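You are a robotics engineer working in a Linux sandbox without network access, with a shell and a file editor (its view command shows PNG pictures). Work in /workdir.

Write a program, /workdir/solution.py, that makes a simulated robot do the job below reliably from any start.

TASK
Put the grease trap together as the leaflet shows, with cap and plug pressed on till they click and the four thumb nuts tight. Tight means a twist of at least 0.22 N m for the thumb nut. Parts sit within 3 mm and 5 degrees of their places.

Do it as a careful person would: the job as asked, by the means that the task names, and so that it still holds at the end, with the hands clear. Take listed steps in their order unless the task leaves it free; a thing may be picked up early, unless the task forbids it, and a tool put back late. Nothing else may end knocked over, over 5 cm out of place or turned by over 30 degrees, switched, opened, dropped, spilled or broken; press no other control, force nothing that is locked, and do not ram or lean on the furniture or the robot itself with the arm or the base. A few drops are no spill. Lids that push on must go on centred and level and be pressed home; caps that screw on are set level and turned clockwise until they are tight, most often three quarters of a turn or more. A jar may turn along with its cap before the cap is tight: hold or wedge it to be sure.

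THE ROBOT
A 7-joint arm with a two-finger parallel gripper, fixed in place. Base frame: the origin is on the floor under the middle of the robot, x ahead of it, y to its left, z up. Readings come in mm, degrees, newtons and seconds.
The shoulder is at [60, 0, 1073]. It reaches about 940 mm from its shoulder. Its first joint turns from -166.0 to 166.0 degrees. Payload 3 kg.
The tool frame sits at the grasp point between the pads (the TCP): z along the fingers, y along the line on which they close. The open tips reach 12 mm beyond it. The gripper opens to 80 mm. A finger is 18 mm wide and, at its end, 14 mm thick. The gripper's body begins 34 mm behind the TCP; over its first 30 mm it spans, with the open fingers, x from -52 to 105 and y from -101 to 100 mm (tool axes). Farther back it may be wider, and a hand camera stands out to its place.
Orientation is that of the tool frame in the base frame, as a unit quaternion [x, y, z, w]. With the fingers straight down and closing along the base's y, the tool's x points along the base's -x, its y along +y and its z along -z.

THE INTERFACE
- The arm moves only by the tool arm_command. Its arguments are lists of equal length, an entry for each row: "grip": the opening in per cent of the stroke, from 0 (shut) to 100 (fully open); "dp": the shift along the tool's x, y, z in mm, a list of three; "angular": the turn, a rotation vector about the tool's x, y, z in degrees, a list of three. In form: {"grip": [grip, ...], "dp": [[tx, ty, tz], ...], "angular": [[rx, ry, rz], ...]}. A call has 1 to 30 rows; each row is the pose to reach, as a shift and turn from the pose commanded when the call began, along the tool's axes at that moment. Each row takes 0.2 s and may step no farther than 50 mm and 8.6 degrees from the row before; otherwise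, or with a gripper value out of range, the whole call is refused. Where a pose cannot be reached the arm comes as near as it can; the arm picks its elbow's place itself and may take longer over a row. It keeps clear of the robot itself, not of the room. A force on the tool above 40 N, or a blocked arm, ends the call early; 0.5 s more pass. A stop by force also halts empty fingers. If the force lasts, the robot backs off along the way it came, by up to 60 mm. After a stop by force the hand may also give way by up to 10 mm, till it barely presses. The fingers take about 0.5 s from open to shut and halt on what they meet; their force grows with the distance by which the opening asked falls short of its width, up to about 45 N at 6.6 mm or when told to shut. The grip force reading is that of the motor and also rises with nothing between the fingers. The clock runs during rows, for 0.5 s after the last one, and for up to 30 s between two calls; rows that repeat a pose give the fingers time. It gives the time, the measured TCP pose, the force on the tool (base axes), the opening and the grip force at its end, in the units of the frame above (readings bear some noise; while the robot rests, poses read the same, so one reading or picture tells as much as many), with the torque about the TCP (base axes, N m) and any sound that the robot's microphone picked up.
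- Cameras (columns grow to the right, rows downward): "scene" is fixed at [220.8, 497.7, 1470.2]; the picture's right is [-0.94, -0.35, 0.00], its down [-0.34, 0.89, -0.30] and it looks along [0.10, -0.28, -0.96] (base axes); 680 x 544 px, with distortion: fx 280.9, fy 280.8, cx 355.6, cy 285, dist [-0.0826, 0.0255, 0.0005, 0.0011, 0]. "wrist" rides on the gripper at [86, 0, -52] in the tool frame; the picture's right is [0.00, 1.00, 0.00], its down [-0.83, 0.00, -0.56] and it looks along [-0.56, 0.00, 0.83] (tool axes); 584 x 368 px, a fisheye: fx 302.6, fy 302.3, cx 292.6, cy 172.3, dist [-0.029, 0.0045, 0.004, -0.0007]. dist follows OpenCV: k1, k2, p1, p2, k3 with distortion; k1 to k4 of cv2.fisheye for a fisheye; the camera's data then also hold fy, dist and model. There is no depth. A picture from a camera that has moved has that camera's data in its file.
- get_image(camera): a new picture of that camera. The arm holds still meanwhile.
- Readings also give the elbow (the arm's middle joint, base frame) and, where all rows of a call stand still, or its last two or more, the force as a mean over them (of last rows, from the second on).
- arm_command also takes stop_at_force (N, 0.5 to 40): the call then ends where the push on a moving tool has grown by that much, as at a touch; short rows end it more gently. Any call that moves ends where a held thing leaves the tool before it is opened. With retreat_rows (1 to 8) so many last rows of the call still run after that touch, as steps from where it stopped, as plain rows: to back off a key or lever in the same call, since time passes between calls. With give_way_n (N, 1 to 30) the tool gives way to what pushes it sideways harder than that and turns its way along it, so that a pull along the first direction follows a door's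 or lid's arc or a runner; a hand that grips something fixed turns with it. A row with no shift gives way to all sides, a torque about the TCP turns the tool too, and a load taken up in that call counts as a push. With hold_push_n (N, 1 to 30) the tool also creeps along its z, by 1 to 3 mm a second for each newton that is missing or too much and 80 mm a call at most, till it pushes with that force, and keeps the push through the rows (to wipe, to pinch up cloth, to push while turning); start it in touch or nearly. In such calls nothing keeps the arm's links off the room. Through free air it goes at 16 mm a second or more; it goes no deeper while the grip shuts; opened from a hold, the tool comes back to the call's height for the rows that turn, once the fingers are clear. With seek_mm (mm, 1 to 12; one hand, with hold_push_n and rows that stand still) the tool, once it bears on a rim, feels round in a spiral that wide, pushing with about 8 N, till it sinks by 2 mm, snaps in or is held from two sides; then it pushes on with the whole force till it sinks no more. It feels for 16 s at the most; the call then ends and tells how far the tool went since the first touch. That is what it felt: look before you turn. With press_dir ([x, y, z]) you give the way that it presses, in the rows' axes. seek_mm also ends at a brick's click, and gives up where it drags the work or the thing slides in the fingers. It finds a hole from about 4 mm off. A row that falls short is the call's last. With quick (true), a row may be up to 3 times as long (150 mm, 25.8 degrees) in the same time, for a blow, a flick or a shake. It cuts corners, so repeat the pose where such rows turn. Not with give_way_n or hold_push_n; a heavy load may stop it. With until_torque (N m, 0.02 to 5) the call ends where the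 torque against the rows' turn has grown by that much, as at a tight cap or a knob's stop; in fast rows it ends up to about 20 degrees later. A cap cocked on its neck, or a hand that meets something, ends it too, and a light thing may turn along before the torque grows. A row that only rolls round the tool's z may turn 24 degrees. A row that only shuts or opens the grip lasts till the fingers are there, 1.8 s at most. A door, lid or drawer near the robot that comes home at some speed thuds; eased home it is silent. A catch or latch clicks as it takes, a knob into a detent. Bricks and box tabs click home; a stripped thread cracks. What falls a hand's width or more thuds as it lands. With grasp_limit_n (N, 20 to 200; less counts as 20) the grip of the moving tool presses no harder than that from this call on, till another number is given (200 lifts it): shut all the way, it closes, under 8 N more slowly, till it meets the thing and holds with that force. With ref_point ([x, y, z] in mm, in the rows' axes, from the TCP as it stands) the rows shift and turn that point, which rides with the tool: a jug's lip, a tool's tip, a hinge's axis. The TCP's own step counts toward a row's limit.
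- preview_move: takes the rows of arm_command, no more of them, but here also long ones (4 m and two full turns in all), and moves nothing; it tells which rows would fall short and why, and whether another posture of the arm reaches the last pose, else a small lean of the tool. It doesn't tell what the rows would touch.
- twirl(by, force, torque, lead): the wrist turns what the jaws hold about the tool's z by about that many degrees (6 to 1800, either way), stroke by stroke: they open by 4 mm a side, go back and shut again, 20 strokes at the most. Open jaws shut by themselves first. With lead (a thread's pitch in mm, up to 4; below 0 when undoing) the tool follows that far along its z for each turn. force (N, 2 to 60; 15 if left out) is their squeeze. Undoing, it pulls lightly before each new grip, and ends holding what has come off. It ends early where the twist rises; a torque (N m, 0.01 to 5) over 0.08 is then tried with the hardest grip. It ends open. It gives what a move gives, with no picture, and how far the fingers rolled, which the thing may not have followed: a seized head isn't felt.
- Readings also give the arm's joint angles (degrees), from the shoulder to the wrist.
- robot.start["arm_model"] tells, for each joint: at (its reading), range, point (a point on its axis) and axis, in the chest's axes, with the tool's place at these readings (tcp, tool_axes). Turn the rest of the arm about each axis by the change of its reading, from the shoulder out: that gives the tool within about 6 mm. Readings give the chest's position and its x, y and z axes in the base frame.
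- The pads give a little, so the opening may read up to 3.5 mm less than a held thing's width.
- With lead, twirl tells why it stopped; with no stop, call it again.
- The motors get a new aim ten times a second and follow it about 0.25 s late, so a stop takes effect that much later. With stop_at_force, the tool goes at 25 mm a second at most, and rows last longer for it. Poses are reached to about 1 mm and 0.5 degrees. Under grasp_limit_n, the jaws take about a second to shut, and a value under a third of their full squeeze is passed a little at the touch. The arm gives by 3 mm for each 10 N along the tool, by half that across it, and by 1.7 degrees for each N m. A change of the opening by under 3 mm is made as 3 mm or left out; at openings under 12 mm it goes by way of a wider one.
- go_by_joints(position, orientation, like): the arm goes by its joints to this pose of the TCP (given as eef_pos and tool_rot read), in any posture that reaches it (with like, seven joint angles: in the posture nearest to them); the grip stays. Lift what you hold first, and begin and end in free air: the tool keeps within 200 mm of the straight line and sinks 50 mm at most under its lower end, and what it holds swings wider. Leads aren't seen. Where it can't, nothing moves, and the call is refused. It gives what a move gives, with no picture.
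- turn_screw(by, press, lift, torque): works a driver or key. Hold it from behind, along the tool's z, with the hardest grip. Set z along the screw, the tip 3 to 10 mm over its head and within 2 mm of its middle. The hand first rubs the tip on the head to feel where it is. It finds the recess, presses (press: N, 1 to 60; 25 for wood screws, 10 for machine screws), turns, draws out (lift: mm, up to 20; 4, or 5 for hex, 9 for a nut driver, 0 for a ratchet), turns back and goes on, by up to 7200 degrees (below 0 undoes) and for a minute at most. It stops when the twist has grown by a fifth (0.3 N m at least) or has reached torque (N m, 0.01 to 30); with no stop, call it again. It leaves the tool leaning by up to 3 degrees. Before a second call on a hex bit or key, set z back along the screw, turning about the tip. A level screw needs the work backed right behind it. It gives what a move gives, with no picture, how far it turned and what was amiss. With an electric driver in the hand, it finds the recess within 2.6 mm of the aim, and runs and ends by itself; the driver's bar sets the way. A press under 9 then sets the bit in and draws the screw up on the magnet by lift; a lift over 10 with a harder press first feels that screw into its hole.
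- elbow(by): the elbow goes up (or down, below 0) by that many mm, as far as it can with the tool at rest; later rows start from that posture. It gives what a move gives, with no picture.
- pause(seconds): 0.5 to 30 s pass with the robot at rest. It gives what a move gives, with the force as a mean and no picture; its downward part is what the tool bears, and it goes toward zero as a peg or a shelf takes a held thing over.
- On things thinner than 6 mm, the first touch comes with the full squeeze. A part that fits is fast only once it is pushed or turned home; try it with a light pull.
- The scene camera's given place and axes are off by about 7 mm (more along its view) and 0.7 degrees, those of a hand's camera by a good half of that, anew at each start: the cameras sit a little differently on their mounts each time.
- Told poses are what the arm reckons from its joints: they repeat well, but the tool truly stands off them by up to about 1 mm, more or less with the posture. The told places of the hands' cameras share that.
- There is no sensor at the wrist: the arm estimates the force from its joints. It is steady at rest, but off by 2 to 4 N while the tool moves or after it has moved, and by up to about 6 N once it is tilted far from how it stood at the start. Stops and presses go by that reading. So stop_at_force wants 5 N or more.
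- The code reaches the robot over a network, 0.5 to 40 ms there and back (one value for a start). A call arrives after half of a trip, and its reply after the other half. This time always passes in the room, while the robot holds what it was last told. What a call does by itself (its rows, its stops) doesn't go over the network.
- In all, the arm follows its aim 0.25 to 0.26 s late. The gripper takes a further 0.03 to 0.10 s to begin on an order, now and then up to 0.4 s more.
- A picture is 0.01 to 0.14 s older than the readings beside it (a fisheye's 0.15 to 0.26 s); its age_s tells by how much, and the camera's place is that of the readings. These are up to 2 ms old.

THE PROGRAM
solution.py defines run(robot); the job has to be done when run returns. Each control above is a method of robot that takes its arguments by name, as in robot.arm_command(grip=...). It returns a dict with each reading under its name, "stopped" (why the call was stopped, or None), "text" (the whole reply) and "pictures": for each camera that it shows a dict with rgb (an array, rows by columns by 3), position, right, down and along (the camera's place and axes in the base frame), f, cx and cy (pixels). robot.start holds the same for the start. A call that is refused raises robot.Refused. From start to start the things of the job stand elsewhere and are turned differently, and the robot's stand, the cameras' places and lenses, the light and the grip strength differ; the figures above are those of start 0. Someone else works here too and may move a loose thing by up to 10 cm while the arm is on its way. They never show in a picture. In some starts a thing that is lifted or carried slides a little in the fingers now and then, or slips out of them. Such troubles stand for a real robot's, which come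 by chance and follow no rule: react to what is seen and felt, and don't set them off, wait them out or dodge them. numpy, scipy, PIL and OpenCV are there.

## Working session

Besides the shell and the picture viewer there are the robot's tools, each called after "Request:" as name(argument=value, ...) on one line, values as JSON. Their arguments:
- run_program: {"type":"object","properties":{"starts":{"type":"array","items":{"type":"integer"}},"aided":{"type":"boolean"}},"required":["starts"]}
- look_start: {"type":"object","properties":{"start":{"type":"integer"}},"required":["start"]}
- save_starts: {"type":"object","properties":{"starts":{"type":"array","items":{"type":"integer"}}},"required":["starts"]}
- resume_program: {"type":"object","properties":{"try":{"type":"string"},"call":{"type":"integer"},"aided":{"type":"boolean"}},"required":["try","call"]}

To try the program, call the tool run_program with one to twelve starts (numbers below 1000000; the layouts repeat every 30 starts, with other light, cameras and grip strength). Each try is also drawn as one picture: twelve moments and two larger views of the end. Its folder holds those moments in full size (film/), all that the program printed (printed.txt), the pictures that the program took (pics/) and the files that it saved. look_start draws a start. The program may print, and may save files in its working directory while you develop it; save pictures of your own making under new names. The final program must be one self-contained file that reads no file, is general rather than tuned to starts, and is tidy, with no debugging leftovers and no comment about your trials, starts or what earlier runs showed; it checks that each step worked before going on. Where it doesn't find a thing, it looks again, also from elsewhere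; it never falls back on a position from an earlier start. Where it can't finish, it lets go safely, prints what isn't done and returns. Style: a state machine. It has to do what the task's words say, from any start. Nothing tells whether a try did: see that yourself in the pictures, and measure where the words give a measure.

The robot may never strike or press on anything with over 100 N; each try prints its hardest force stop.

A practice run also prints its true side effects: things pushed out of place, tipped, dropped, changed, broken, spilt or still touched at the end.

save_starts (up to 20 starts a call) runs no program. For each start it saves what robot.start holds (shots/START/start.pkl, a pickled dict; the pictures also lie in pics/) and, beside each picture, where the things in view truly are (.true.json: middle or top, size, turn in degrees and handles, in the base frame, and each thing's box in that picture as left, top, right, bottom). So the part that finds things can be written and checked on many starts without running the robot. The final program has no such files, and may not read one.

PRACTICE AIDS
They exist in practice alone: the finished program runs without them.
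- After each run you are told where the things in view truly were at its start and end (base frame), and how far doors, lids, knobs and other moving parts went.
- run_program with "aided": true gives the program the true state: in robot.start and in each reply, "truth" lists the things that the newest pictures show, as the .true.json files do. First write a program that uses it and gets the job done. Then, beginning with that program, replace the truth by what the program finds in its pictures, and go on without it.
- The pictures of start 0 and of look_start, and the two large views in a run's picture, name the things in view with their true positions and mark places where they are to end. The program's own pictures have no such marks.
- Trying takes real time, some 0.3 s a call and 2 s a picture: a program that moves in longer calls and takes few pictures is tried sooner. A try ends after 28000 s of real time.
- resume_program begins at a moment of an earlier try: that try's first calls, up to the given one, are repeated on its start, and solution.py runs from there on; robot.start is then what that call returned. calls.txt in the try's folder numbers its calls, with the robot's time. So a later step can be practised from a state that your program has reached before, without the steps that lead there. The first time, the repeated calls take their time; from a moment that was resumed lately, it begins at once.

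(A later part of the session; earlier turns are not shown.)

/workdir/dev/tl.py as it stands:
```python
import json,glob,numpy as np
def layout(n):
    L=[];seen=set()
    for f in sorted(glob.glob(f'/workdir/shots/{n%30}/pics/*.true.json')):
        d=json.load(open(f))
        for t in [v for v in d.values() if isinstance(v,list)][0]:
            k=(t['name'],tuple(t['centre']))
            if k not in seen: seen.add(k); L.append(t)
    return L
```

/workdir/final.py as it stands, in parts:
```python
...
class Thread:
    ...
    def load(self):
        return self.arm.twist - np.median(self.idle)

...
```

```bash
cd /workdir && cat > dev/ev.sh <<'EOF'
#!/bin/sh
# usage: ev.sh run from to : compact log between two call numbers
f=runs/$1/log.txt; [ -f $f ] || f=runs/$1/printed.txt
awk -v a=$2 -v b=$3 '/^\[[0-9]+s c/{split($2,x,"c");c=x[2]+0} c>=a&&c<=b' $f | grep -v "^      load " | cut -c1-${4:-210}
EOF
for r in runs/020_*; do echo "== $r"; grep -n "^\[.*\] \(lost\|back_off\|set_down\|draw_out\|search\)\|left the tool\|thud'\]\|Not finished" $r/printed.txt | grep -v "sounds" | cut -d: -f2- | cut -c1-110 | head -12; done
```

```text
== runs/020_start100
[242s c101 316r] back_off basket 
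      >> 436.0 [231.7 733.4 968.5] [ 2.   1.  -2.4] open 0.0 ['heard: thud', 'stopped in row 11: the held thin
[436s c174 535r] lost lid at [231.7 733.4 968.5] local [-379.5  -71.2  228.5]
Not finished: the plug won't go home. Not fitted: plug, washer, washer, washer, washer, thumb nut, thumb nut, 
[941s c401 1570r] set_down thumb nut held [ 5.6  0.  22. ] open 34.9 F [ 1.1  0.2 -0.5]
== runs/020_start105
[207s c85 285r] draw_out scum plate over 96.9 F [-0.7 -2.1 -0.7] xy [-11.8   1.7]
[228s c94 318r] draw_out scum plate over 93.3 F [-0.2 -2.3  0.5] xy [-10.6   0.2]
[250s c103 358r] draw_out scum plate over 85.7 F [-1.  -2.6  1.3] xy [-2.8 -0. ]
[275s c114 393r] draw_out scum plate over 73.8 F [ 0.6 -2.2  1.3] xy [-2.8 -0.6]
[301s c125 435r] draw_out scum plate over 75.6 F [ 0.7 -2.1  0.5] xy [-3.8 -0.6]
[335s c137 487r] draw_out scum plate over 49.4 F [-2.7 -0.7 -1. ] xy [10.1 -0.6]
[421s c168 591r] back_off scum plate 
[489s c194 644r] back_off scum plate 
[500s c199 654r] search scum plate 
[558s c234 720r] search scum plate 
[608s c267 780r] search scum plate 
Not finished: 16 attempts to find the scum plate have failed. Not fitted: scum plate, basket, dip pipe, cap, l
== runs/020_start110
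[1191s c519 2491r] back_off thumb nut 
[1238s c540 2531r] back_off thumb nut 
== runs/020_start112
[633s c255 804r] back_off washer 
[649s c260 834r] back_off washer 
[682s c272 884r] set_down washer held [ 8.4  0.  16.6] open 24.2 F [0.3 0.7 1.2]
== runs/020_start115
[676s c278 904r] back_off thumb nut 
[1055s c439 2009r] back_off thumb nut 
[1110s c463 2058r] back_off thumb nut 
[1315s c539 2534r] back_off thumb nut 
[1359s c564 2569r] search thumb nut 
[1405s c600 2611r] search thumb nut 
Not finished: 16 attempts to find the thumb nut have failed. Not fitted: thumb nut.
== runs/020_start117
[223s c97 291r] back_off basket 
[270s c107 345r] back_off basket 
[284s c113 358r] back_off basket 
Not finished: the plug won't go home. Not fitted: plug, washer, washer, washer, washer, thumb nut, thumb nut, 
== runs/020_start118
[200s c83 285r] back_off scum plate 
[236s c96 314r] search scum plate 
[487s c203 588r] back_off lid 
[519s c215 614r] back_off lid 
[542s c225 632r] back_off lid 
[546s c226 634r] search lid 
[598s c262 686r] search lid 
[652s c298 740r] search lid 
[723s c340 808r] search lid 
Not finished: 3 attempts to search for the lid have failed. Not fitted: lid, plug, washer, washer, washer, was
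== runs/020_start90
[1188s c505 2256r] back_off thumb nut 
[1232s c514 2308r] back_off thumb nut 
      >> 1234.8 [339.3 433.1 968.4] [ 0.  -0.1  0.7] open 48.4 ['heard: thud']
[1266s c521 2348r] back_off thumb nut 
[1299s c528 2388r] back_off thumb nut 
[1318s c538 2404r] search thumb nut 
== runs/020_start91
[377s c160 465r] back_off lid 
[611s c268 752r] search washer 
[657s c301 800r] search washer 
[706s c337 855r] search washer 
[765s c378 914r] search washer 
Not finished: 3 attempts to search for the washer have failed. Not fitted: washer, thumb nut, thumb nut, thumb
== runs/020_start92
[1284s c553 2721r] search thumb nut 
== runs/020_start93
      >> 441.9 [499.5 264.1 969.8] [ 1.6 -2.   1.3] open 0.0 ['heard: thud', 'stopped in row 3: the held thing
[442s c188 521r] lost plug at [499.5 264.1 969.8] local [202.2 146.1 229.8]
[458s c198 537r] back_off plug 
[481s c207 554r] back_off plug 
[500s c216 569r] back_off plug 
[520s c225 586r] back_off plug 
[523s c226 588r] search plug 
[571s c262 637r] search plug 
[621s c298 685r] search plug 
[682s c338 742r] search plug 
Not finished: 3 attempts to search for the plug have failed. Not fitted: plug, washer, washer, washer, washer,
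== runs/020_start94
[1192s c534 2421r] set_down thumb nut held [-15.4   0.   19.1] open 35.5 F [-0.5 -1.4  0.5]
```

```bash
cd /workdir && echo "=== 90"; sh dev/ev.sh 020_start90 495 560 190 | grep -v "seen$" | head -70; echo "=== 115"; sh dev/ev.sh 020_start115 270 290 190
```

```text
=== 90
[1160s c499 2221r] find thumb nut 
    look v074_find [ 298.4  372.  1040. ] spin -0 err [-0.4  0.2  0. ] q3 1.2
      seen thum(338,432)1.50
[1162s c501 2238r] approach thumb nut at [338.  432.3 740. ] pitch 0 roll 0 off 0 slant 0 swerve 0 aside False spin -40 room -4
    look v075_approach [338.2 431.9 813.1] spin -40 err [ 0.2 -0.4  0.1] q3 2.3
      fit approach [-0.2 -0.8  0.   0.   0.  -3. ] sup 0.49 shown 1.00
[1186s c504 2251r] take thumb nut 
[1188s c505 2256r] back_off thumb nut 
[1192s c506 2265r] find thumb nut 
    look v076_find [ 399.5  395.8 1040.1] spin 98 err [3.1 2.  0.1] q3 2.5
      seen thum(-42,801)0.15
[1197s c508 2270r] find thumb nut 
    look v077_find [ 270.9  436.4 1040.9] spin -67 err [3.3 1.4 0.9] q3 13.3
      seen thum(339,431)0.87
[1203s c510 2289r] approach thumb nut at [338.6 431.2 740. ] pitch 0 roll 0 off 0 slant 0 swerve 0 aside False spin 10 room -6
    look v078_approach [339.9 431.5 813.2] spin 10 err [1.3 0.3 0.2] q3 7.8
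      fit approach [-0.4  1.3  0.   0.   0.  -3.8] sup 0.60 shown 1.00
[1228s c513 2304r] take thumb nut 
[1232s c514 2308r] back_off thumb nut 
      >> 1234.8 [339.3 433.1 968.4] [ 0.  -0.1  0.7] open 48.4 ['heard: thud']
[1235s c515 2311r] find thumb nut 
    look v079_find [ 354.9  365.6 1040.1] spin 51 err [2.5 1.9 0.1] q3 5.6
      seen thum(338,432)0.69
[1237s c517 2330r] approach thumb nut at [337.7 431.8 740. ] pitch 0 roll 0 off 0 slant 0 swerve 0 aside False spin -40 room -5
    look v080_approach [338.5 432.3 813.2] spin -40 err [0.8 0.5 0.2] q3 7.9
      fit approach [ 0.2 -0.1  0.   0.   0.  -4. ] sup 0.49 shown 1.00
[1264s c520 2344r] take thumb nut 
[1266s c521 2348r] back_off thumb nut 
[1268s c522 2351r] find thumb nut 
    look v081_find [ 302.5  374.3 1039.8] spin 0 err [ 2.5 -0.2 -0.2] q3 9.1
      seen thum(338,432)0.52 thum(488,793)0.22 thum(624,49)0.17
[1271s c524 2370r] approach thumb nut at [337.9 431.9 740. ] pitch 0 roll 0 off 0 slant 0 swerve 0 aside False spin -40 room -5
    look v082_approach [338.3 431.1 812.3] spin -40 err [ 0.4 -0.8 -0.7] q3 10.0
      fit approach [-0.6  0.2  0.   0.   0.   0.2] sup 0.44 shown 1.00
[1297s c527 2385r] take thumb nut 
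[1299s c528 2388r] back_off thumb nut 
[1302s c529 2390r] find thumb nut 
    look v083_find [ 399.1  396.  1039.2] spin 98 err [ 2.4  0.4 -0.8] q3 11.1
      seen thum(-42,801)0.25 thum(281,884)0.18
[1307s c531 2394r] find thumb nut 
    look v084_find [ -33.   731.  1039.8] spin -0 err [-0.3 -0.1 -0.2] q3 2.1
[1314s c536 2400r] find thumb nut 
    look v085_find [ 426.8  680.2 1040.6] spin 0 err [-0.1  0.1  0.6] q3 -7.9
[1318s c538 2404r] find thumb nut 
[1318s c538 2404r] search thumb nut 
    look v086_search [ 519.   567.6 1040.2] spin 0 err [ 0.2 -0.2  0.2] q3 -10.9
    look v087_search [ 405.6  428.  1040.1] spin -0 err [-0.1  0.2  0.1] q3 -11.0
      seen thum(337,431)0.43
    look v088_search [ 267.3  256.7 1039.8] spin -0 err [-0.1  0.  -0.2] q3 -10.1
      seen thum(336,431)0.70 thum(67,395)0.17
    look v089_search [ 156.3  315.9 1040. ] spin -0 err [0.1 0.2 0. ] q3 -2.8
      seen thum(19,427)0.18
    look v090_search [  30.7  328.7 1039.8] spin -0 err [-0.2 -0.  -0.2] q3 4.7
      seen thum(-39,433)0.18
    look v091_search [  11.7  547.8 1040.1] spin -0 err [ 0.2 -0.1  0.1] q3 8.8
      seen thum(-51,569)0.19 thum(-127,642)0.17
    look v092_search [ 220.4  526.3 1040.2] spin 0 err [0.1 0.2 0.2] q3 0.1
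    look v093_search [ 273.   698.1 1039.7] spin 0 err [ 0.3 -0.2 -0.3] q3 -3.3
    look v094_search [  -4.3  727.3 1040. ] spin -0 err [0.  0.1 0. ] q3 4.3
      seen thum(-148,916)0.24
    look v095_search [ 356.7  145.5 1040.2] spin 0 err [0.2 0.5 0.2] q3 1.1
      seen thum(621,-105)0.23 thum(695,-29)0.18 thum(631,93)0.16
    look v096_search [ 389.8    5.9 1040.3] spin 0 err [-0.1 -0.2  0.3] q3 -7.4
      seen thum(691,-20)0.23
    look v097_search [ 609.8   10.5 1040.1] spin 0 err [-0.1  0.4  0.1] q3 -9.2
    look v098_search [ 789.3   13.3 1039.9] spin 0 err [-0.6 -0.2 -0.1] q3 -8.0
    look v099_search [ 554.1  241.3 1040.1] spin -0 err [ 0.  -0.3  0.1] q3 3.1
    look v100_search [ 715.7  320.2 1039.9] spin -0 err [-0.1 -0.5 -0.1] q3 3.2
=== 115
[629s c271 789r] check washer sounds []
    look v057_check [ 479.9  433.2 1010.3] spin 0 err [-0.1 -0.9  0.3] q3 2.3
      fit track_trap [ 0.3 -2.1  0.   0.   0.   0.2] sup 0.94 shown 0.88
      fit in_place [ 0.4  1.7 -0.5  0.   0.   0. ] sup 0.60 shown 1.00
[630s c273 791r] find thumb nut 
    look v058_find [ 328.7  405.4 1039.8] spin -0 err [ 0.  -0.3 -0.2] q3 8.3
      seen thum(367,464)1.50 thum(384,350)1.50 thum(401,264)1.50
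[653s c275 888r] approach thumb nut at [367.  464.1 740. ] pitch 16 roll 0 off 0 slant 1 swerve 0 aside False spin 0 room 12
    look v059_approach [360.7 454.4 812.8] spin 0 err [ 0.  -0.2 -0.2] q3 2.2
      fit approach [-0.4  0.9  0.   0.   0.   0.2] sup 0.01 shown 1.00
      seen
[676s c278 904r] back_off thumb nut 
[679s c279 905r] find thumb nut 
    look v060_find [ 336.1  298.5 1040. ] spin 0 err [-0.4 -0.4  0. ] q3 3.3
      seen thum(383,351)1.50 thum(400,264)1.50 thum(295,491)0.39 thum(161,402)0.22
[701s c281 979r] approach thumb nut at [383.4 350.7 740. ] pitch 16 roll 0 off 0 slant 0 swerve 0 aside False spin 10 room 12
    look v061_approach [383.5 350.4 813. ] spin 10 err [ 0.1 -0.3  0. ] q3 11.5
      fit approach [-0.5  0.2  0.   0.   0.  -1.6] sup 0.71 shown 1.00
[721s c284 991r] take thumb nut 
[732s c288 1002r] bring thumb nut held [ 6.4  0.  22.4] open 34.2 F [-1.  -0.2 -0.8]
    look v062_bring [751.8 452.3 958.8] spin 60 err [-0.2 -0.   0.5] q3 0.2
      truth held [-0.3 -0.2 13.5] 0 thumb nut
      fit measure_held [ 0.4 -0.5  0.   0.   0.   0. ] sup 0.95 shown 1.00
      fit track_trap [-0.4  0.2  0.   0.   0.   0.1] sup 0.77 shown 0.24
[736s c290 1008r] insert thumb nut 
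```

```bash
cd /workdir && cat dev/vlib.py dev/show.py; grep -n "wash" runs/020_start90/printed.txt | grep "^[0-9]*:\[" | cut -c1-200 | tail -22
```

```text
import sys,glob,pickle,time,os
for f in sorted(glob.glob('/workdir/src/[a-e]*.py')): exec(compile(open(f).read(),f,'exec'))
np.set_printoptions(precision=2,suppress=True,linewidth=170)
def load(f,mount=None,told=False):
    d=pickle.load(open(f,'rb'))
    if d['pic']['rgb'].ndim<3: d['pic']['rgb']=cv2.imdecode(d['pic']['rgb'],1)
    mount=d.get('mount',np.zeros(6)) if mount is None else mount
    v=View(d['pic'],d['p'],d['opening'],mount); v.d=d; v.name=f
    if told: v.told=(np.array(d['pic']['position']),v.told[1]); v.remount(mount)
    return v
def truth(run):
    T={}
    for t in pickle.load(open(run+'/truth.pk','rb')): T.setdefault(t['name'],[]).append(standing(*t['centre'][:2],t['yaw']))
    return T
def draw(v,model,pose,sc=3,crop=None,mask=False):
    im=np.clip(v.rgb[:,:,::-1],0,255); im=(255*(im/255.)**.75).astype(np.uint8)
    if mask: im[v.clear==0]//=2
    im=cv2.resize(im,None,fx=sc,fy=sc,interpolation=cv2.INTER_CUBIC); pts=[]
    for e in model(carry(inverse(pose),v.eye)):
        uv=(v.project(carry(pose,e.points))+.5)*sc-.5; pts.append(uv); cl=trace(v,pose,e,2.5)[2]
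        for p,c in zip(uv,cl): cv2.circle(im,tuple(np.round(p).astype(int)),1,(0,255,0) if c>.5 else (0,0,255),-1)
    if crop:
        c=np.vstack(pts).mean(0); im=cv2.getRectSubPix(im,crop,tuple(map(float,c)))
    return im
def tile(ims,cols,out='tmp/a.png'):
    ims=list(ims)
    while len(ims)%cols: ims.append(np.zeros_like(ims[0]))
    cv2.imwrite(out,np.vstack([np.hstack(ims[k:k+cols]) for k in range(0,len(ims),cols)]))
def pp(pose): return np.r_[pose[0],bearing(pose[1][:,0])]

def shapefit(items,make,x0,reaches=(6,4,3,2,2,2),prior=None,verbose=True,mount=None):
    """items: (view,pose); make(x,eye,k)->edges. fits the shape parameters; mount(x,k) may give the mount of item k"""
    x=np.array(x0,float)+1e-3; x0=x.copy(); pr=np.full(len(x),20.) if prior is None else np.array(prior,float)
    three=make.__code__.co_argcount==3
    mk=(lambda x,e,k:make(x,e,k)) if three else (lambda x,e,k:make(x,e))
    for reach in reaches:
        M=[]
        for k,(v,pose) in enumerate(items):
            if mount: v.remount(mount(x,k))
            eye=carry(inverse(pose),v.eye); es=mk(x,eye,k); tr=[trace(v,pose,e,reach) for e in es]
            f,n,cl,sh=[np.concatenate(p) for p in zip(*tr)]
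            M.append((v,pose,eye,f,n,cl*np.concatenate([np.full(len(e.points),e.weight) for e in es])))
        def res(x):
            r=[]
            for k,(v,pose,eye,found,normal,cl) in enumerate(M):
                if mount: v.remount(mount(x,k))
                P=np.vstack([e.points for e in mk(x,eye,k)]); r.append(((v.project(carry(pose,P))-found)*normal).sum(1))
            return np.concatenate(r)
        r=res(x); J=np.column_stack([(res(x+1e-5*e)-r)*1e5 for e in np.eye(len(x))]); cl=np.concatenate([m[-1] for m in M]); st=0*x; sc=max(.5,reach/4)
        for wd in (3*sc,2*sc,sc,sc,sc):
            w=cl/(1+((r+J@st)/wd)**2)**2; H=(J.T*w)@J+np.diag(pr**-2)
            st=-np.linalg.solve(H,(J.T*w)@r+(x-x0)/pr**2)
        x=x+st
    r=res(x)
    if verbose: print(x,'\nsd',np.sqrt(np.diag(np.linalg.inv(H)))*.4,'med',np.median(np.abs(r[cl>.5])))
    return x
import sys,pickle,cv2,numpy as np
# show.py out scale cols files...
out,sc,cols=sys.argv[1],float(sys.argv[2]),int(sys.argv[3]); ims=[]
for f in sys.argv[4:]:
    rot=f.endswith('@'); f=f.rstrip('@')
    crop=None
    if ':' in f: f,c=f.split(':'); crop=list(map(int,c.split(',')))
    if f.endswith('pkl'):
        im=pickle.load(open(f,'rb'))['pic']['rgb']; im=(im if im.ndim==3 else cv2.imdecode(im,1))[:,:,::-1].copy()
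    else: im=cv2.imread(f)
    if crop: im=im[crop[1]:crop[3],crop[0]:crop[2]]
    if rot: im=im[::-1,::-1]
    im=cv2.resize(im,None,fx=sc,fy=sc,interpolation=cv2.INTER_CUBIC if sc>1 else cv2.INTER_AREA); cv2.putText(im,f.split('/')[-1][:-4],(4,16),0,.55,(0,255,255),1); ims.append(im)
H=max(i.shape[0] for i in ims);W=max(i.shape[1] for i in ims)
ims=[cv2.copyMakeBorder(i,0,H-i.shape[0],0,W-i.shape[1],0) for i in ims]
while len(ims)%cols: ims.append(np.zeros_like(ims[0]))
cv2.imwrite(out,np.vstack([np.hstack(ims[k:k+cols]) for k in range(0,len(ims),cols)]))
194:[532s c218 674r] check washer sounds ['snap']
198:[534s c220 676r] find washer 
201:[537s c222 681r] approach washer at [272.1 574.2 740. ] pitch 4 roll 0 off 0 slant 0 swerve 0 aside False spin 50 room 11
204:[552s c228 690r] take washer 
205:[562s c232 700r] bring washer held [ 1.2  0.  14.9] open 24.0 F [ 0.4 -0.1  0.9]
210:[566s c234 706r] insert washer 
211:[570s c235 713r] release washer over 0.3 F [-1.2  0.4  8.6] xy [0.3 0.2]
212:[573s c238 718r] check washer sounds ['snap']
216:[574s c240 720r] find washer 
219:[578s c242 723r] approach washer at [183.6 433.7 740. ] pitch 0 roll 0 off 0 slant 0 swerve 0 aside False spin 10 room 12
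222:[588s c245 730r] take washer 
223:[598s c249 739r] bring washer held [ 0.1  0.  13.8] open 24.8 F [1.  0.7 0. ]
228:[601s c251 744r] insert washer 
230:[609s c254 762r] release washer over -0.1 F [-1.3 -1.   3.3] xy [2.1 0.4]
231:[612s c257 767r] check washer sounds ['snap']
235:[613s c259 769r] find washer 
238:[621s c264 775r] approach washer at [512.   95.5 740. ] pitch 0 roll 0 off 0 slant 0 swerve 0 aside False spin 10 room 12
241:[630s c267 781r] take washer 
242:[640s c271 789r] bring washer held [-0.3  0.  14.2] open 24.8 F [1.8 0.3 0.4]
247:[644s c273 794r] insert washer 
248:[650s c275 808r] release washer over -0.2 F [ 0.8 -3.5  2.7] xy [0.3 0.9]
249:[652s c278 813r] check washer sounds ['snap']
```

```bash
cd /workdir && python3 dev/show.py tmp/a.png 1 3 runs/020_start90/v074_find.pkl runs/020_start90/v075_approach.pkl runs/020_start90/v076_find.pkl runs/020_start115/v058_find.pkl runs/020_start115/v059_approach.pkl runs/020_start115/v060_find.pkl; python3 - <<'EOF'
import pickle,glob
for r,names in (('020_start90',['washer']),('020_start115',['nut']),('020_start93',['plug']),('020_start118',['lid'])):
    last=None
    for f in sorted(glob.glob(f'/workdir/runs/{r}/v*.pkl')):
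        d=pickle.load(open(f,'rb'))
        T=[(t['centre'],t['tilt']) for t in d['truth'] or [] if any(n in t['name'] for n in names) and t['centre'][2]<800]
        for t in T:
            last=last or []
            if not any(abs(t[0][0]-l[0][0])+abs(t[0][1]-l[0][1])<4 and t[1]==l[1] for l in last): print(r,f.split('/')[-1],t); last.append(t)
EOF
```

```text
020_start90 v001_survey.pkl ([272.0, 575.0, 744.0], 0)
020_start90 v001_survey.pkl ([354.0, 346.0, 744.0], 0)
020_start90 v001_survey.pkl ([183.0, 435.0, 744.0], 0)
020_start90 v001_survey.pkl ([513.0, 96.0, 744.0], 0)
020_start90 v079_find.pkl ([497.0, 285.0, 744.0], 0)
020_start115 v001_survey.pkl ([366.0, 464.0, 753.0], 0)
020_start115 v001_survey.pkl ([383.0, 351.0, 753.0], 0)
020_start115 v001_survey.pkl ([400.0, 264.0, 753.0], 0)
020_start115 v059_approach.pkl ([294.0, 493.0, 756.0], 67)
020_start115 v060_find.pkl ([291.0, 493.0, 754.0], 56)
020_start115 v074_find.pkl ([296.0, 492.0, 757.0], 90)
020_start93 v001_survey.pkl ([472.0, 225.0, 752.0], 0)
020_start93 v043_lost.pkl ([465.0, 168.0, 752.0], 180)
020_start118 v001_survey.pkl ([55.0, 843.0, 756.0], 0)
020_start118 v054_find.pkl ([55.0, 837.0, 756.0], 0)
```

View /workdir/tmp/a.png

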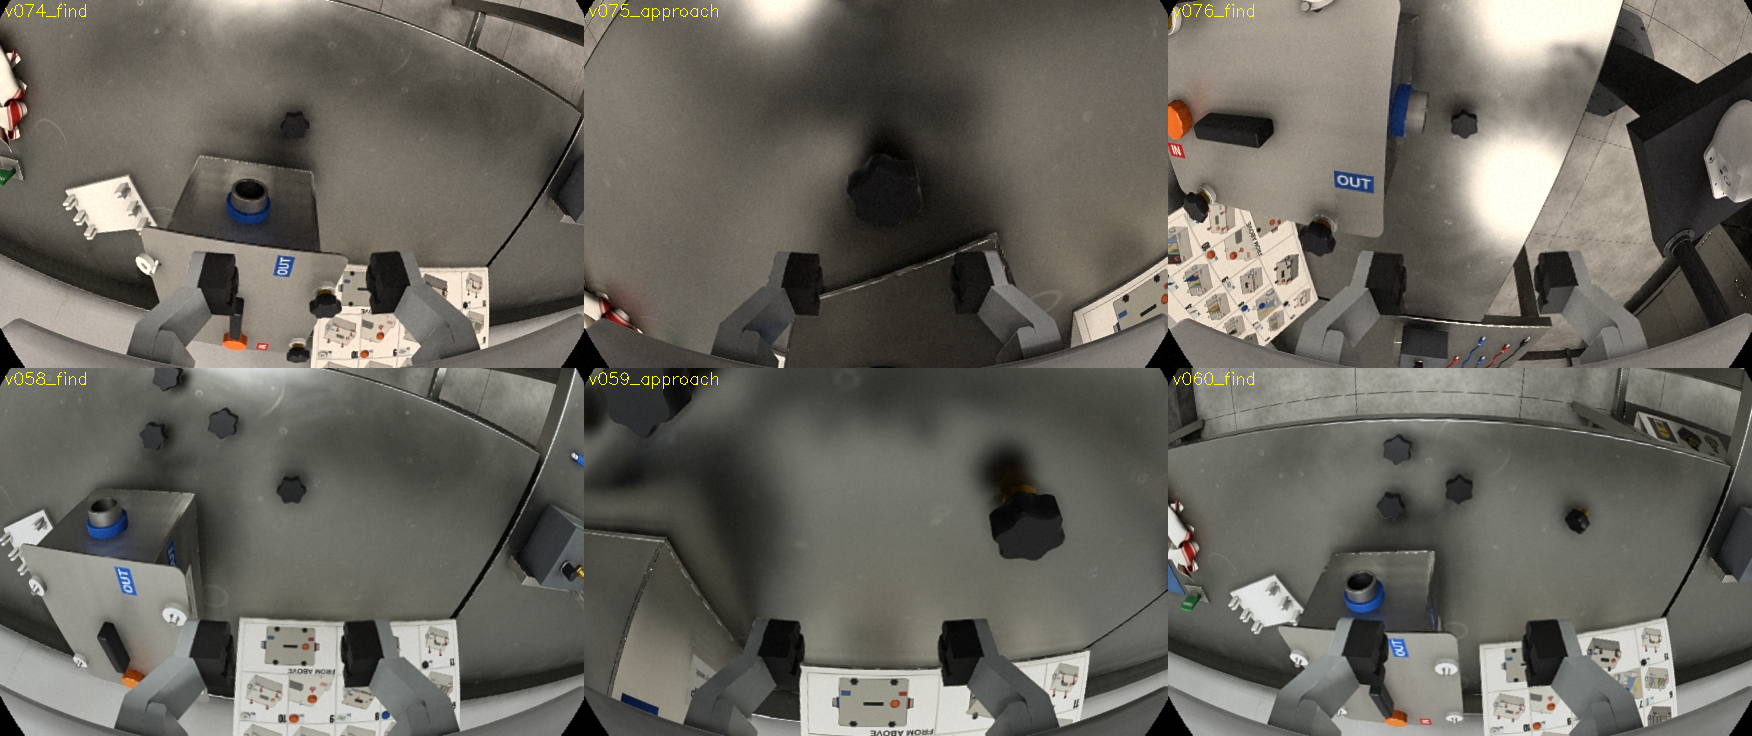

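```bash
cd /workdir && python3 - <<'EOF'
import pickle,glob
for f in sorted(glob.glob('/workdir/runs/020_start90/v07[3-9]*.pkl')):
    d=pickle.load(open(f,'rb'))
    print(f.split('/')[-1],[(t['name'][-6:],t['centre'],t['tilt']) for t in d['truth'] if 'washer' in t['name'] or 'trap' in t['name']])
EOF
grep -n "" runs/020_start90/calls.txt | sed -n '512,518p' | cut -c1-300; sed -n '1,12p' dev/p1.py; python3 dev/show.py tmp/a.png 1 3 runs/020_start90/v077_find.pkl runs/020_start90/v078_approach.pkl runs/020_start90/v079_find.pkl; ls runs/020_start90/film
```

```text
v073_check.pkl [('e trap', [511.0, 556.0, 828.0], 0), ('ap lid', [511.0, 557.0, 908.0], 0), ('washer', [637.0, 548.0, 901.0], 0), ('washer', [495.0, 681.0, 901.0], 0), ('washer', [385.0, 565.0, 901.0], 0), ('washer', [535.0, 422.0, 903.0], 21)]
v074_find.pkl [('e trap', [511.0, 556.0, 828.0], 0), ('ap lid', [511.0, 557.0, 908.0], 0), ('washer', [637.0, 548.0, 901.0], 0), ('washer', [495.0, 681.0, 901.0], 0), ('washer', [385.0, 565.0, 901.0], 0), ('washer', [535.0, 422.0, 903.0], 21)]
v075_approach.pkl [('e trap', [511.0, 556.0, 828.0], 0), ('ap lid', [511.0, 557.0, 908.0], 0), ('washer', [637.0, 548.0, 901.0], 0), ('washer', [495.0, 681.0, 901.0], 0), ('washer', [385.0, 565.0, 901.0], 0), ('washer', [535.0, 422.0, 903.0], 21)]
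v076_find.pkl [('e trap', [511.0, 556.0, 828.0], 0), ('ap lid', [511.0, 557.0, 908.0], 0), ('washer', [637.0, 548.0, 901.0], 0), ('washer', [495.0, 681.0, 901.0], 0), ('washer', [385.0, 564.0, 901.0], 0), ('washer', [534.0, 420.0, 905.0], 34)]
v077_find.pkl [('e trap', [511.0, 556.0, 828.0], 0), ('ap lid', [511.0, 557.0, 908.0], 0), ('washer', [637.0, 548.0, 901.0], 0), ('washer', [495.0, 681.0, 901.0], 0), ('washer', [385.0, 564.0, 901.0], 0), ('washer', [534.0, 420.0, 905.0], 34)]
v078_approach.pkl [('e trap', [511.0, 556.0, 828.0], 0), ('ap lid', [511.0, 557.0, 908.0], 0), ('washer', [637.0, 548.0, 901.0], 0), ('washer', [495.0, 681.0, 901.0], 0), ('washer', [385.0, 564.0, 901.0], 0), ('washer', [534.0, 420.0, 905.0], 34)]
v079_find.pkl [('e trap', [511.0, 556.0, 828.0], 0), ('ap lid', [511.0, 557.0, 908.0], 0), ('washer', [637.0, 548.0, 901.0], 0), ('washer', [495.0, 681.0, 901.0], 0), ('washer', [385.0, 564.0, 901.0], 0), ('washer', [497.0, 285.0, 744.0], 0)]
512:512 1227.9 s get_image
513:513 1231.7 s arm_command
514:514 1234.8 s arm_command
515:515 1236.9 s arm_command
516:516 1237.0 s get_image
517:517 1256.7 s arm_command
518:518 1263.7 s arm_command
exec(open('dev/vlib.py').read()); exec(open('dev/tl.py').read())
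NAME={TRAP:'grease trap',SCREEN:'screen plate',WEIR:'weir plate',SCUM:'scum plate',BASKET:'strainer basket',PIPE:'dip pipe',CAP:'pipe cap',PLUG:'sampling plug',LID:'trap lid',WASHER:'nylon washer',NUT:'thumb nut'}
KIND={v:k for k,v in NAME.items()}
for n in (map(int,sys.argv[1:]) if sys.argv[1:] else range(30)):
    b=Bench(); out=[]; tt=0
    for t in layout(n):
        k=KIND[t['name']]; p=standing(*t['centre'][:2],t['yaw']+(90 if k is BASKET else 0),k.foot)
        if k is TRAP: b.trap=p
        else: b.things.append(Thing(k,p,1.5))
    for st in leaflet(b.trap):
        L=b.likely(st.kind)
        if not L: continue
00_0s.png
01_38s.png
02_94s.png
03_187s.png
04_268s.png
05_375s.png
06_523s.png
07_719s.png
08_934s.png
09_1152s.png
10_1359s.png
11_1522s.png
```

View /workdir/tmp/a.png

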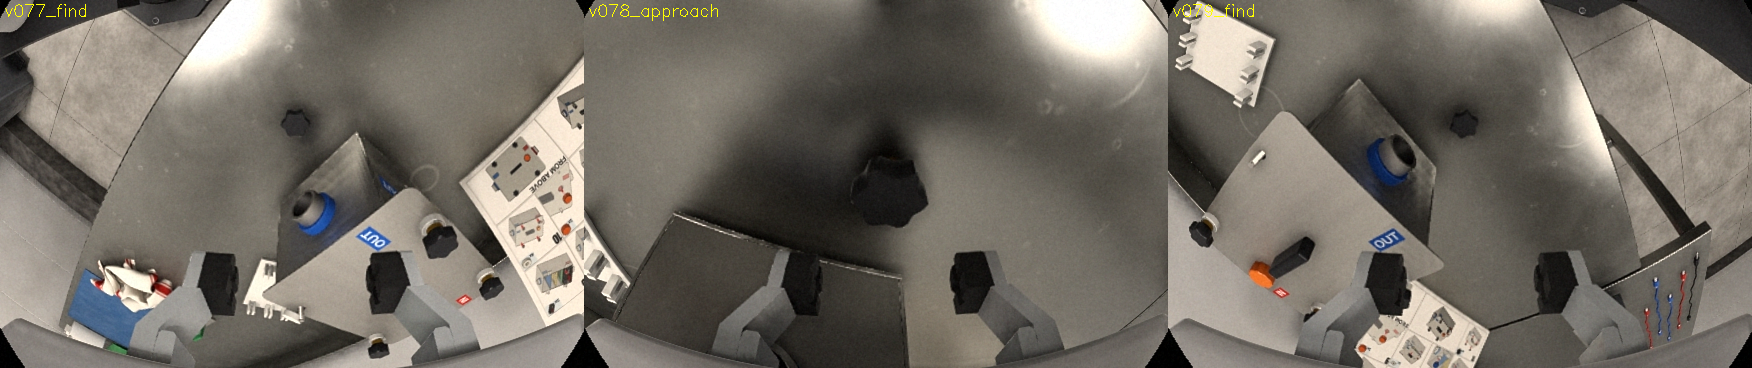

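```bash
cd /workdir && cat > dev/tr.py <<'EOF'
import pickle,glob,sys,numpy as np
# tr.py run [word]: prints each new truth position of things over a run
r=sys.argv[1]; words=sys.argv[2:]; last=[]
for f in sorted(glob.glob(f'/workdir/runs/{r}/v*.pkl')):
    d=pickle.load(open(f,'rb'))
    for t in d['truth'] or []:
        if words and not any(w in t['name'] for w in words): continue
        if np.linalg.norm(np.array(t['centre'])-d['p'])<90 and d['held']: continue
        if not any(l[0]==t['name'] and np.linalg.norm(np.subtract(t['centre'],l[1]))<2.5 and abs(t['tilt']-l[2])<3 for l in last):
            last.append((t['name'],t['centre'],t['tilt']))
            if 'survey' not in f and 'calib' not in f: print(f.split('/')[-1][:-4],t['name'],t['centre'],'tilt',t['tilt'])
EOF
python3 dev/tr.py 020_start90 washer nut; echo; python3 dev/tr.py 020_start94 washer nut; sh dev/ev.sh 020_start94 255 290 170
```

```text
v048_check nylon washer [496.0, 682.0, 902.0] tilt 0
v052_check nylon washer [637.0, 547.0, 902.0] tilt 0
v056_check nylon washer [384.0, 565.0, 902.0] tilt 0
v060_check nylon washer [527.0, 431.0, 902.0] tilt 0
v064_check nylon washer [635.0, 549.0, 902.0] tilt 0
v064_check nylon washer [494.0, 684.0, 901.0] tilt 0
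v064_check nylon washer [383.0, 568.0, 901.0] tilt 0
v064_check nylon washer [524.0, 433.0, 902.0] tilt 0
v064_check thumb nut [494.0, 684.0, 919.0] tilt 0
v068_check nylon washer [529.0, 420.0, 904.0] tilt 0
v073_check nylon washer [535.0, 422.0, 903.0] tilt 21
v073_check thumb nut [385.0, 565.0, 919.0] tilt 0
v076_find nylon washer [534.0, 420.0, 905.0] tilt 34
v079_find nylon washer [497.0, 285.0, 744.0] tilt 0
v108_check thumb nut [495.0, 681.0, 919.0] tilt 0
v108_check thumb nut [528.0, 431.0, 919.0] tilt 0

v048_check nylon washer [365.0, 769.0, 902.0] tilt 0
v052_check nylon washer [478.0, 657.0, 902.0] tilt 0
v056_check nylon washer [226.0, 632.0, 902.0] tilt 0
v060_check nylon washer [339.0, 518.0, 902.0] tilt 0
v068_check nylon washer [339.0, 552.0, 902.0] tilt 180
v068_check thumb nut [479.0, 656.0, 919.0] tilt 0
v072_check thumb nut [227.0, 633.0, 919.0] tilt 0
v075_set_down thumb nut [493.0, 374.0, 753.0] tilt 0
v079_check thumb nut [339.0, 518.0, 919.0] tilt 0
[572s c255 686r] insert washer 
      >> 580.5 [225.5 631.2 912.6] [ 1.7 -0.9  0.9] open 25.0 ['the tool went since the first touch: [-0.3, -2.4, -17.7]', 'stopped in row 5: it sank and bears again, or 
[580s c258 708r] release washer over -0.4 F [ 1.7 -0.9  0.9] xy [ 1.2 -1.3]
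[583s c261 712r] check washer sounds ['snap']
    look v056_check [ 217.9  604.  1009.7] spin 0 err [-0.1 -0.  -0.3] q3 18.8
      fit track_trap [0.1 0.6 0.  0.  0.  0.1] sup 0.94 shown 0.92
      fit in_place [-0.3 -0.4 -2.4  0.   0.   0. ] sup 0.78 shown 1.00
[585s c263 714r] find washer 
    look v057_find [ 249.1  444.2 1039.6] spin -0 err [-0.5 -0.1 -0.4] q3 15.8
      seen wash(278,509)1.50 wash(654,238)0.32 thum(213,466)1.50 thum(125,552)1.50 thum(310,457)1.50 thum(588,201)0.20
[587s c265 722r] approach washer at [277.9 509.1 740. ] pitch 16 roll 0 off 0 slant 1 swerve 0 aside False spin 0 room 6
    look v058_approach [273.3 498.6 805.7] spin 0 err [-0.1  0.1 -0. ] q3 3.5
      fit approach [0.  0.7 0.  0.  0.  0. ] sup 0.67 shown 1.00
[600s c268 730r] take washer 
[610s c272 738r] bring washer held [ 4.6  0.  14.8] open 24.8 F [-1.7 -0.2  1. ]
    look v059_bring [338.  518.6 950.8] spin 10 err [ 0.2 -0.1  0.3] q3 16.6
      truth held [0.7 0.1 4.7] 0 nylon washer
      fit measure_held [1.6 0.1 0.  0.  0.  0. ] sup 0.67 shown 0.72
      fit track_trap [-0.4  1.8  0.   0.   0.  -0.1] sup 0.83 shown 0.81
[612s c274 742r] insert washer 
      >> 620.1 [338.8 517.7 912.1] [ 0.8  0.1 -0.1] open 24.6 ['the tool went since the first touch: [-0.6, -2.2, -17.9]', 'stopped in row 5: it sank and bears again, or 
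[620s c277 765r] release washer over -0.4 F [ 0.8  0.1 -0.1] xy [ 1.9 -1.5]
[623s c280 771r] check washer sounds ['snap']
    look v060_check [ 324.6  493.9 1009.6] spin 0 err [ 0.3  0.4 -0.4] q3 16.7
      fit track_trap [ 1.1 -1.3  0.   0.   0.   0.1] sup 0.97 shown 0.76
      fit in_place [-0.5 -0.1 -0.5  0.   0.   0. ] sup 0.73 shown 1.00
[625s c282 774r] find thumb nut 
    look v061_find [ 191.3  399.1 1039.9] spin -0 err [-0.3  0.  -0.1] q3 2.3
      seen thum(215,466)1.50 thum(125,552)1.50 thum(311,457)1.50
[646s c287 853r] approach thumb nut at [215.4 465.6 740. ] pitch 16 roll 0 off 0 slant 0 swerve 0 aside False spin 10 room 12
    look v062_approach [215.4 466.  813. ] spin 10 err [-0.   0.4  0. ] q3 9.0
      fit approach [-1.  -0.3  0.   0.   0.   1.1] sup 0.79 shown 1.00
[673s c290 868r] take thumb nut 
```

```bash
cd /workdir && awk '/^\[[0-9]+s c/{split($2,x,"c");c=x[2]+0} c>=290&&c<=470' runs/020_start94/printed.txt | grep -v "step 22" | cut -c1-170 | sed -n '22,75p'; python3 - <<'EOF'
import pickle,glob
for r in ('94','90'):
  for f in sorted(glob.glob(f'/workdir/runs/020_start{r}/v06[3-9]*.pkl')):
    d=pickle.load(open(f,'rb'))
    print(r,f.split('/')[-1],[(t['centre'],t['tilt']) for t in d['truth'] if 'washer' in t['name'] or 'trap' in t['name']])
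EOF
```

```text
      load 0.00 turned 1650 step 15 t 785.6 F [1.9 3.2 1.7] open 34.8 d [-0.4 -0.1  0. ] da 0.2
      load -0.01 turned 1750 step 15 t 791.5 F [1.  1.4 0.4] open 34.9 d [-0.7 -0.1 -0.6] da 0.0
      load 0.04 turned 1760 step 5 t 792.8 F [ 3.7  4.  -0.7] open 34.9 d [-0.7 -0.2 -0.7] da 0.2
      load 0.08 turned 1870 step 5 t 802.6 F [ 2.7  2.9 -0.8] open 34.2 d [ 0.   0.1 -0.5] da 0.5
      load 0.27 turned 1980 step 5 t 811.4 F [-2.9 -2.7  0.6] open 34.8 d [-0.7 -0.4 -0.5] da 0.2
      load 0.13 turned 1983 step 3 t 816.1 F [ 2.4  4.4 -0.2] open 34.9 d [ 0.3 -0.4 -0.3] da 0.1
      load 0.18 turned 1986 step 3 t 817.0 F [3.4 4.3 0.2] open 34.9 d [ 0.3 -0.4 -0.3] da 0.4
      load 0.33 turned 1989 step 3 t 818.0 F [ 5.4  3.  -0.2] open 34.9 d [ 0.3 -0.4 -0.4] da 0.3
      load 0.17 turned 1992 step 3 t 818.9 F [ 4.9  3.4 -0.2] open 34.9 d [ 0.2 -0.4 -0.4] da 0.2
      load 0.09 turned 1995 step 3 t 819.8 F [4.2 3.2 0.9] open 34.9 d [ 0.2 -0.4 -0.4] da 0.1
      load 0.30 turned 1998 step 3 t 820.7 F [3.7 3.2 0.9] open 34.9 d [ 0.2 -0.4 -0.4] da 0.4
      load 0.04 turned 2001 step 3 t 821.6 F [ 3.4  1.8 -0.5] open 34.9 d [ 0.1 -0.4 -0.4] da 0.4
      load 0.01 turned 2004 step 3 t 822.6 F [2.9 3.3 0.1] open 34.9 d [ 0.1 -0.4 -0.4] da 0.3
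      load -0.01 turned 2007 step 3 t 823.5 F [ 1.1  3.4 -1.5] open 34.9 d [ 0.1 -0.4 -0.4] da 0.3
      load 0.08 turned 2010 step 3 t 824.4 F [ 1.6  3.5 -0.4] open 34.9 d [ 0.1 -0.4 -0.4] da 0.4
      load 0.32 turned 2013 step 3 t 825.4 F [3.3 4.2 0.8] open 34.9 d [ 0.1 -0.3 -0.4] da 0.5
      load 0.13 turned 2016 step 3 t 826.3 F [ 2.9  2.5 -0.4] open 34.9 d [ 0.1 -0.3 -0.5] da 0.3
      load 0.03 turned 2019 step 3 t 827.2 F [ 2.5  3.1 -0.3] open 34.9 d [ 0.  -0.3 -0.5] da 0.3
      load 0.11 turned 2022 step 3 t 828.1 F [ 1.9  2.7 -1.7] open 34.9 d [ 0.  -0.3 -0.5] da 0.4
      load 0.28 turned 2025 step 3 t 829.1 F [ 3.2  3.6 -1.8] open 34.9 d [-0.  -0.3 -0.5] da 0.5
      load 0.04 turned 2028 step 3 t 830.0 F [ 3.   2.9 -0.5] open 34.9 d [-0.  -0.3 -0.5] da 0.4
      load 0.22 turned 2031 step 3 t 830.9 F [ 2.4  3.8 -0.1] open 34.9 d [-0.  -0.2 -0.5] da 0.2
      load 0.07 turned 2034 step 3 t 831.8 F [2.9 2.6 0.6] open 34.9 d [-0.  -0.3 -0.5] da 0.3
      load 0.09 turned 2037 step 3 t 832.8 F [2.8 2.3 0.7] open 34.9 d [-0.  -0.3 -0.5] da 0.5
      load 0.03 turned 2040 step 3 t 833.7 F [2.7 3.1 1.2] open 34.9 d [-0.1 -0.3 -0.6] da 0.4
      load -0.03 turned 2043 step 3 t 834.6 F [3.2 3.4 1.9] open 34.9 d [-0.1 -0.3 -0.6] da 0.3
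      load -0.03 turned 2046 step 3 t 835.5 F [ 0.3  4.3 -0.1] open 34.9 d [-0.1 -0.3 -0.6] da 0.5
      load 0.08 turned 2049 step 3 t 836.5 F [2.6 4.  1.7] open 34.9 d [-0.2 -0.2 -0.6] da 0.6
      load -0.07 turned 2052 step 3 t 837.4 F [3.1 2.8 0.8] open 34.9 d [-0.2 -0.2 -0.6] da 0.5
      load 0.16 turned 2090 step 5 t 839.7 F [ 2.7 -1.3  2.3] open 34.9 d [-0.4  0.  -0.8] da 0.2
      >> 848.4 [365.1 769.6 928.1] [ 0.2 -1.   0.6] open 34.2 ['stopped in row 19: the torque grew by the amount asked; the commanded pose is now the measured one']
      load -0.59 turned 2177 step 5 t 848.4 F [ 0.2 -1.   0.6] open 34.2 d [-0.6 -0.8 -0.7] da 0.0
      load 0.72 turned 2180 step 3 t 853.5 F [ 2.7  0.3 -1.1] open 34.2 d [ 0.   0.2 -0.6] da 1.7
      load 0.83 turned 2183 step 3 t 854.5 F [0.7 1.2 0.8] open 34.2 d [-0.   0.3 -0.7] da 2.0
      load 0.77 turned 2186 step 3 t 855.4 F [ 3.   5.2 -0.4] open 34.3 d [-0.   0.3 -0.7] da 2.1
[855s c405 1522r] release thumb nut over -0.7 F [ 3.   5.2 -0.4] xy [-0.8  1.5]
[858s c408 1530r] check thumb nut sounds ['snap']
    look v064_check [ 347.7  725.  1010.3] spin 1 err [0.4 0.2 0.3] q3 8.1
      fit track_trap [0.4 0.7 0.  0.  0.  0.3] sup 0.89 shown 0.54
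      fit in_place [-0.2  0.2  0.4  0.   0.   0.3] sup 0.79 shown 1.00
[861s c410 1532r] find thumb nut 
    look v065_find [ 119.7  479.4 1040.1] spin 1 err [ 3.1 -3.   0.1] q3 17.7
      seen thum(126,552)1.50 thum(211,847)0.93 thum(-10,567)0.15
[865s c412 1538r] approach thumb nut at [125.6 551.9 740. ] pitch 0 roll 0 off 0 slant 0 swerve 0 aside False spin 10 room 12
    look v066_approach [128.8 548.4 813.2] spin 11 err [ 3.2 -3.5  0.2] q3 12.0
      fit approach [-0.4 -0.7  0.   0.   0.  -0.5] sup 0.71 shown 1.00
[875s c415 1545r] take thumb nut 
[885s c419 1556r] bring thumb nut held [-3.   0.  23.4] open 34.2 F [1.6 0.6 0.8]
    look v067_bring [479.  658.2 959. ] spin 186 err [1.2 1.1 0.6] q3 26.6
      truth held [ 0.4  0.6 12.4] 0 thumb nut
      fit measure_held [1.  0.4 0.  0.  0.  0. ] sup 0.90 shown 1.00
      fit track_trap [ 0.6  1.9  0.   0.   0.  -0. ] sup 0.64 shown 0.47
[892s c421 1564r] insert thumb nut 
[895s c422 1573r] screw thumb nut over 7.9 F [1.3 0.5 1.4] xy [-1.   1.6]
94 v063_bring.pkl [([352.0, 644.0, 828.0], 0), ([353.0, 643.0, 909.0], 0), ([479.0, 656.0, 902.0], 0), ([366.0, 770.0, 902.0], 0), ([227.0, 632.0, 902.0], 0), ([339.0, 518.0, 902.0], 0)]
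94 v064_check.pkl [([352.0, 644.0, 828.0], 0), ([352.0, 643.0, 909.0], 0), ([478.0, 656.0, 901.0], 0), ([365.0, 769.0, 901.0], 0), ([227.0, 632.0, 902.0], 0), ([339.0, 518.0, 902.0], 0)]
94 v065_find.pkl [([352.0, 644.0, 828.0], 0), ([352.0, 643.0, 909.0], 0), ([478.0, 656.0, 901.0], 0), ([365.0, 769.0, 901.0], 0), ([227.0, 632.0, 902.0], 0), ([339.0, 518.0, 902.0], 0)]
94 v066_approach.pkl [([352.0, 644.0, 828.0], 0), ([352.0, 643.0, 909.0], 0), ([478.0, 656.0, 901.0], 0), ([365.0, 769.0, 901.0], 0), ([227.0, 632.0, 902.0], 0), ([339.0, 518.0, 902.0], 0)]
94 v067_bring.pkl [([352.0, 644.0, 828.0], 0), ([352.0, 643.0, 909.0], 0), ([478.0, 656.0, 901.0], 0), ([365.0, 769.0, 901.0], 0), ([227.0, 632.0, 902.0], 0), ([339.0, 518.0, 902.0], 0)]
94 v068_check.pkl [([353.0, 644.0, 828.0], 0), ([353.0, 643.0, 908.0], 0), ([478.0, 656.0, 901.0], 0), ([366.0, 770.0, 901.0], 0), ([228.0, 632.0, 902.0], 0), ([339.0, 552.0, 902.0], 180)]
94 v069_find.pkl [([353.0, 644.0, 828.0], 0), ([353.0, 643.0, 908.0], 0), ([478.0, 656.0, 901.0], 0), ([366.0, 770.0, 901.0], 0), ([228.0, 632.0, 902.0], 0), ([339.0, 552.0, 902.0], 180)]
90 v063_bring.pkl [([511.0, 556.0, 828.0], 0), ([511.0, 557.0, 909.0], 0), ([637.0, 547.0, 902.0], 0), ([496.0, 682.0, 902.0], 0), ([384.0, 565.0, 902.0], 0), ([527.0, 431.0, 902.0], 0)]
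90 v064_check.pkl [([509.0, 558.0, 828.0], 0), ([508.0, 559.0, 909.0], 0), ([635.0, 549.0, 902.0], 0), ([494.0, 684.0, 901.0], 0), ([383.0, 568.0, 901.0], 0), ([524.0, 433.0, 902.0], 0)]
90 v065_find.pkl [([509.0, 558.0, 828.0], 0), ([508.0, 559.0, 909.0], 0), ([635.0, 549.0, 902.0], 0), ([494.0, 684.0, 901.0], 0), ([383.0, 568.0, 901.0], 0), ([524.0, 433.0, 902.0], 0)]
90 v066_approach.pkl [([509.0, 558.0, 828.0], 0), ([508.0, 559.0, 909.0], 0), ([635.0, 549.0, 902.0], 0), ([494.0, 684.0, 901.0], 0), ([383.0, 568.0, 901.0], 0), ([524.0, 433.0, 902.0], 0)]
90 v067_bring.pkl [([509.0, 558.0, 828.0], 0), ([508.0, 559.0, 909.0], 0), ([635.0, 549.0, 902.0], 0), ([494.0, 684.0, 901.0], 0), ([383.0, 568.0, 901.0], 0), ([524.0, 433.0, 902.0], 0)]
90 v068_check.pkl [([512.0, 556.0, 828.0], 0), ([511.0, 557.0, 908.0], 0), ([637.0, 548.0, 901.0], 0), ([496.0, 682.0, 901.0], 0), ([385.0, 565.0, 901.0], 0), ([529.0, 420.0, 904.0], 0)]
90 v069_find.pkl [([512.0, 556.0, 828.0], 0), ([511.0, 557.0, 908.0], 0), ([637.0, 548.0, 901.0], 0), ([496.0, 682.0, 901.0], 0), ([385.0, 565.0, 901.0], 0), ([529.0, 420.0, 904.0], 0)]
```

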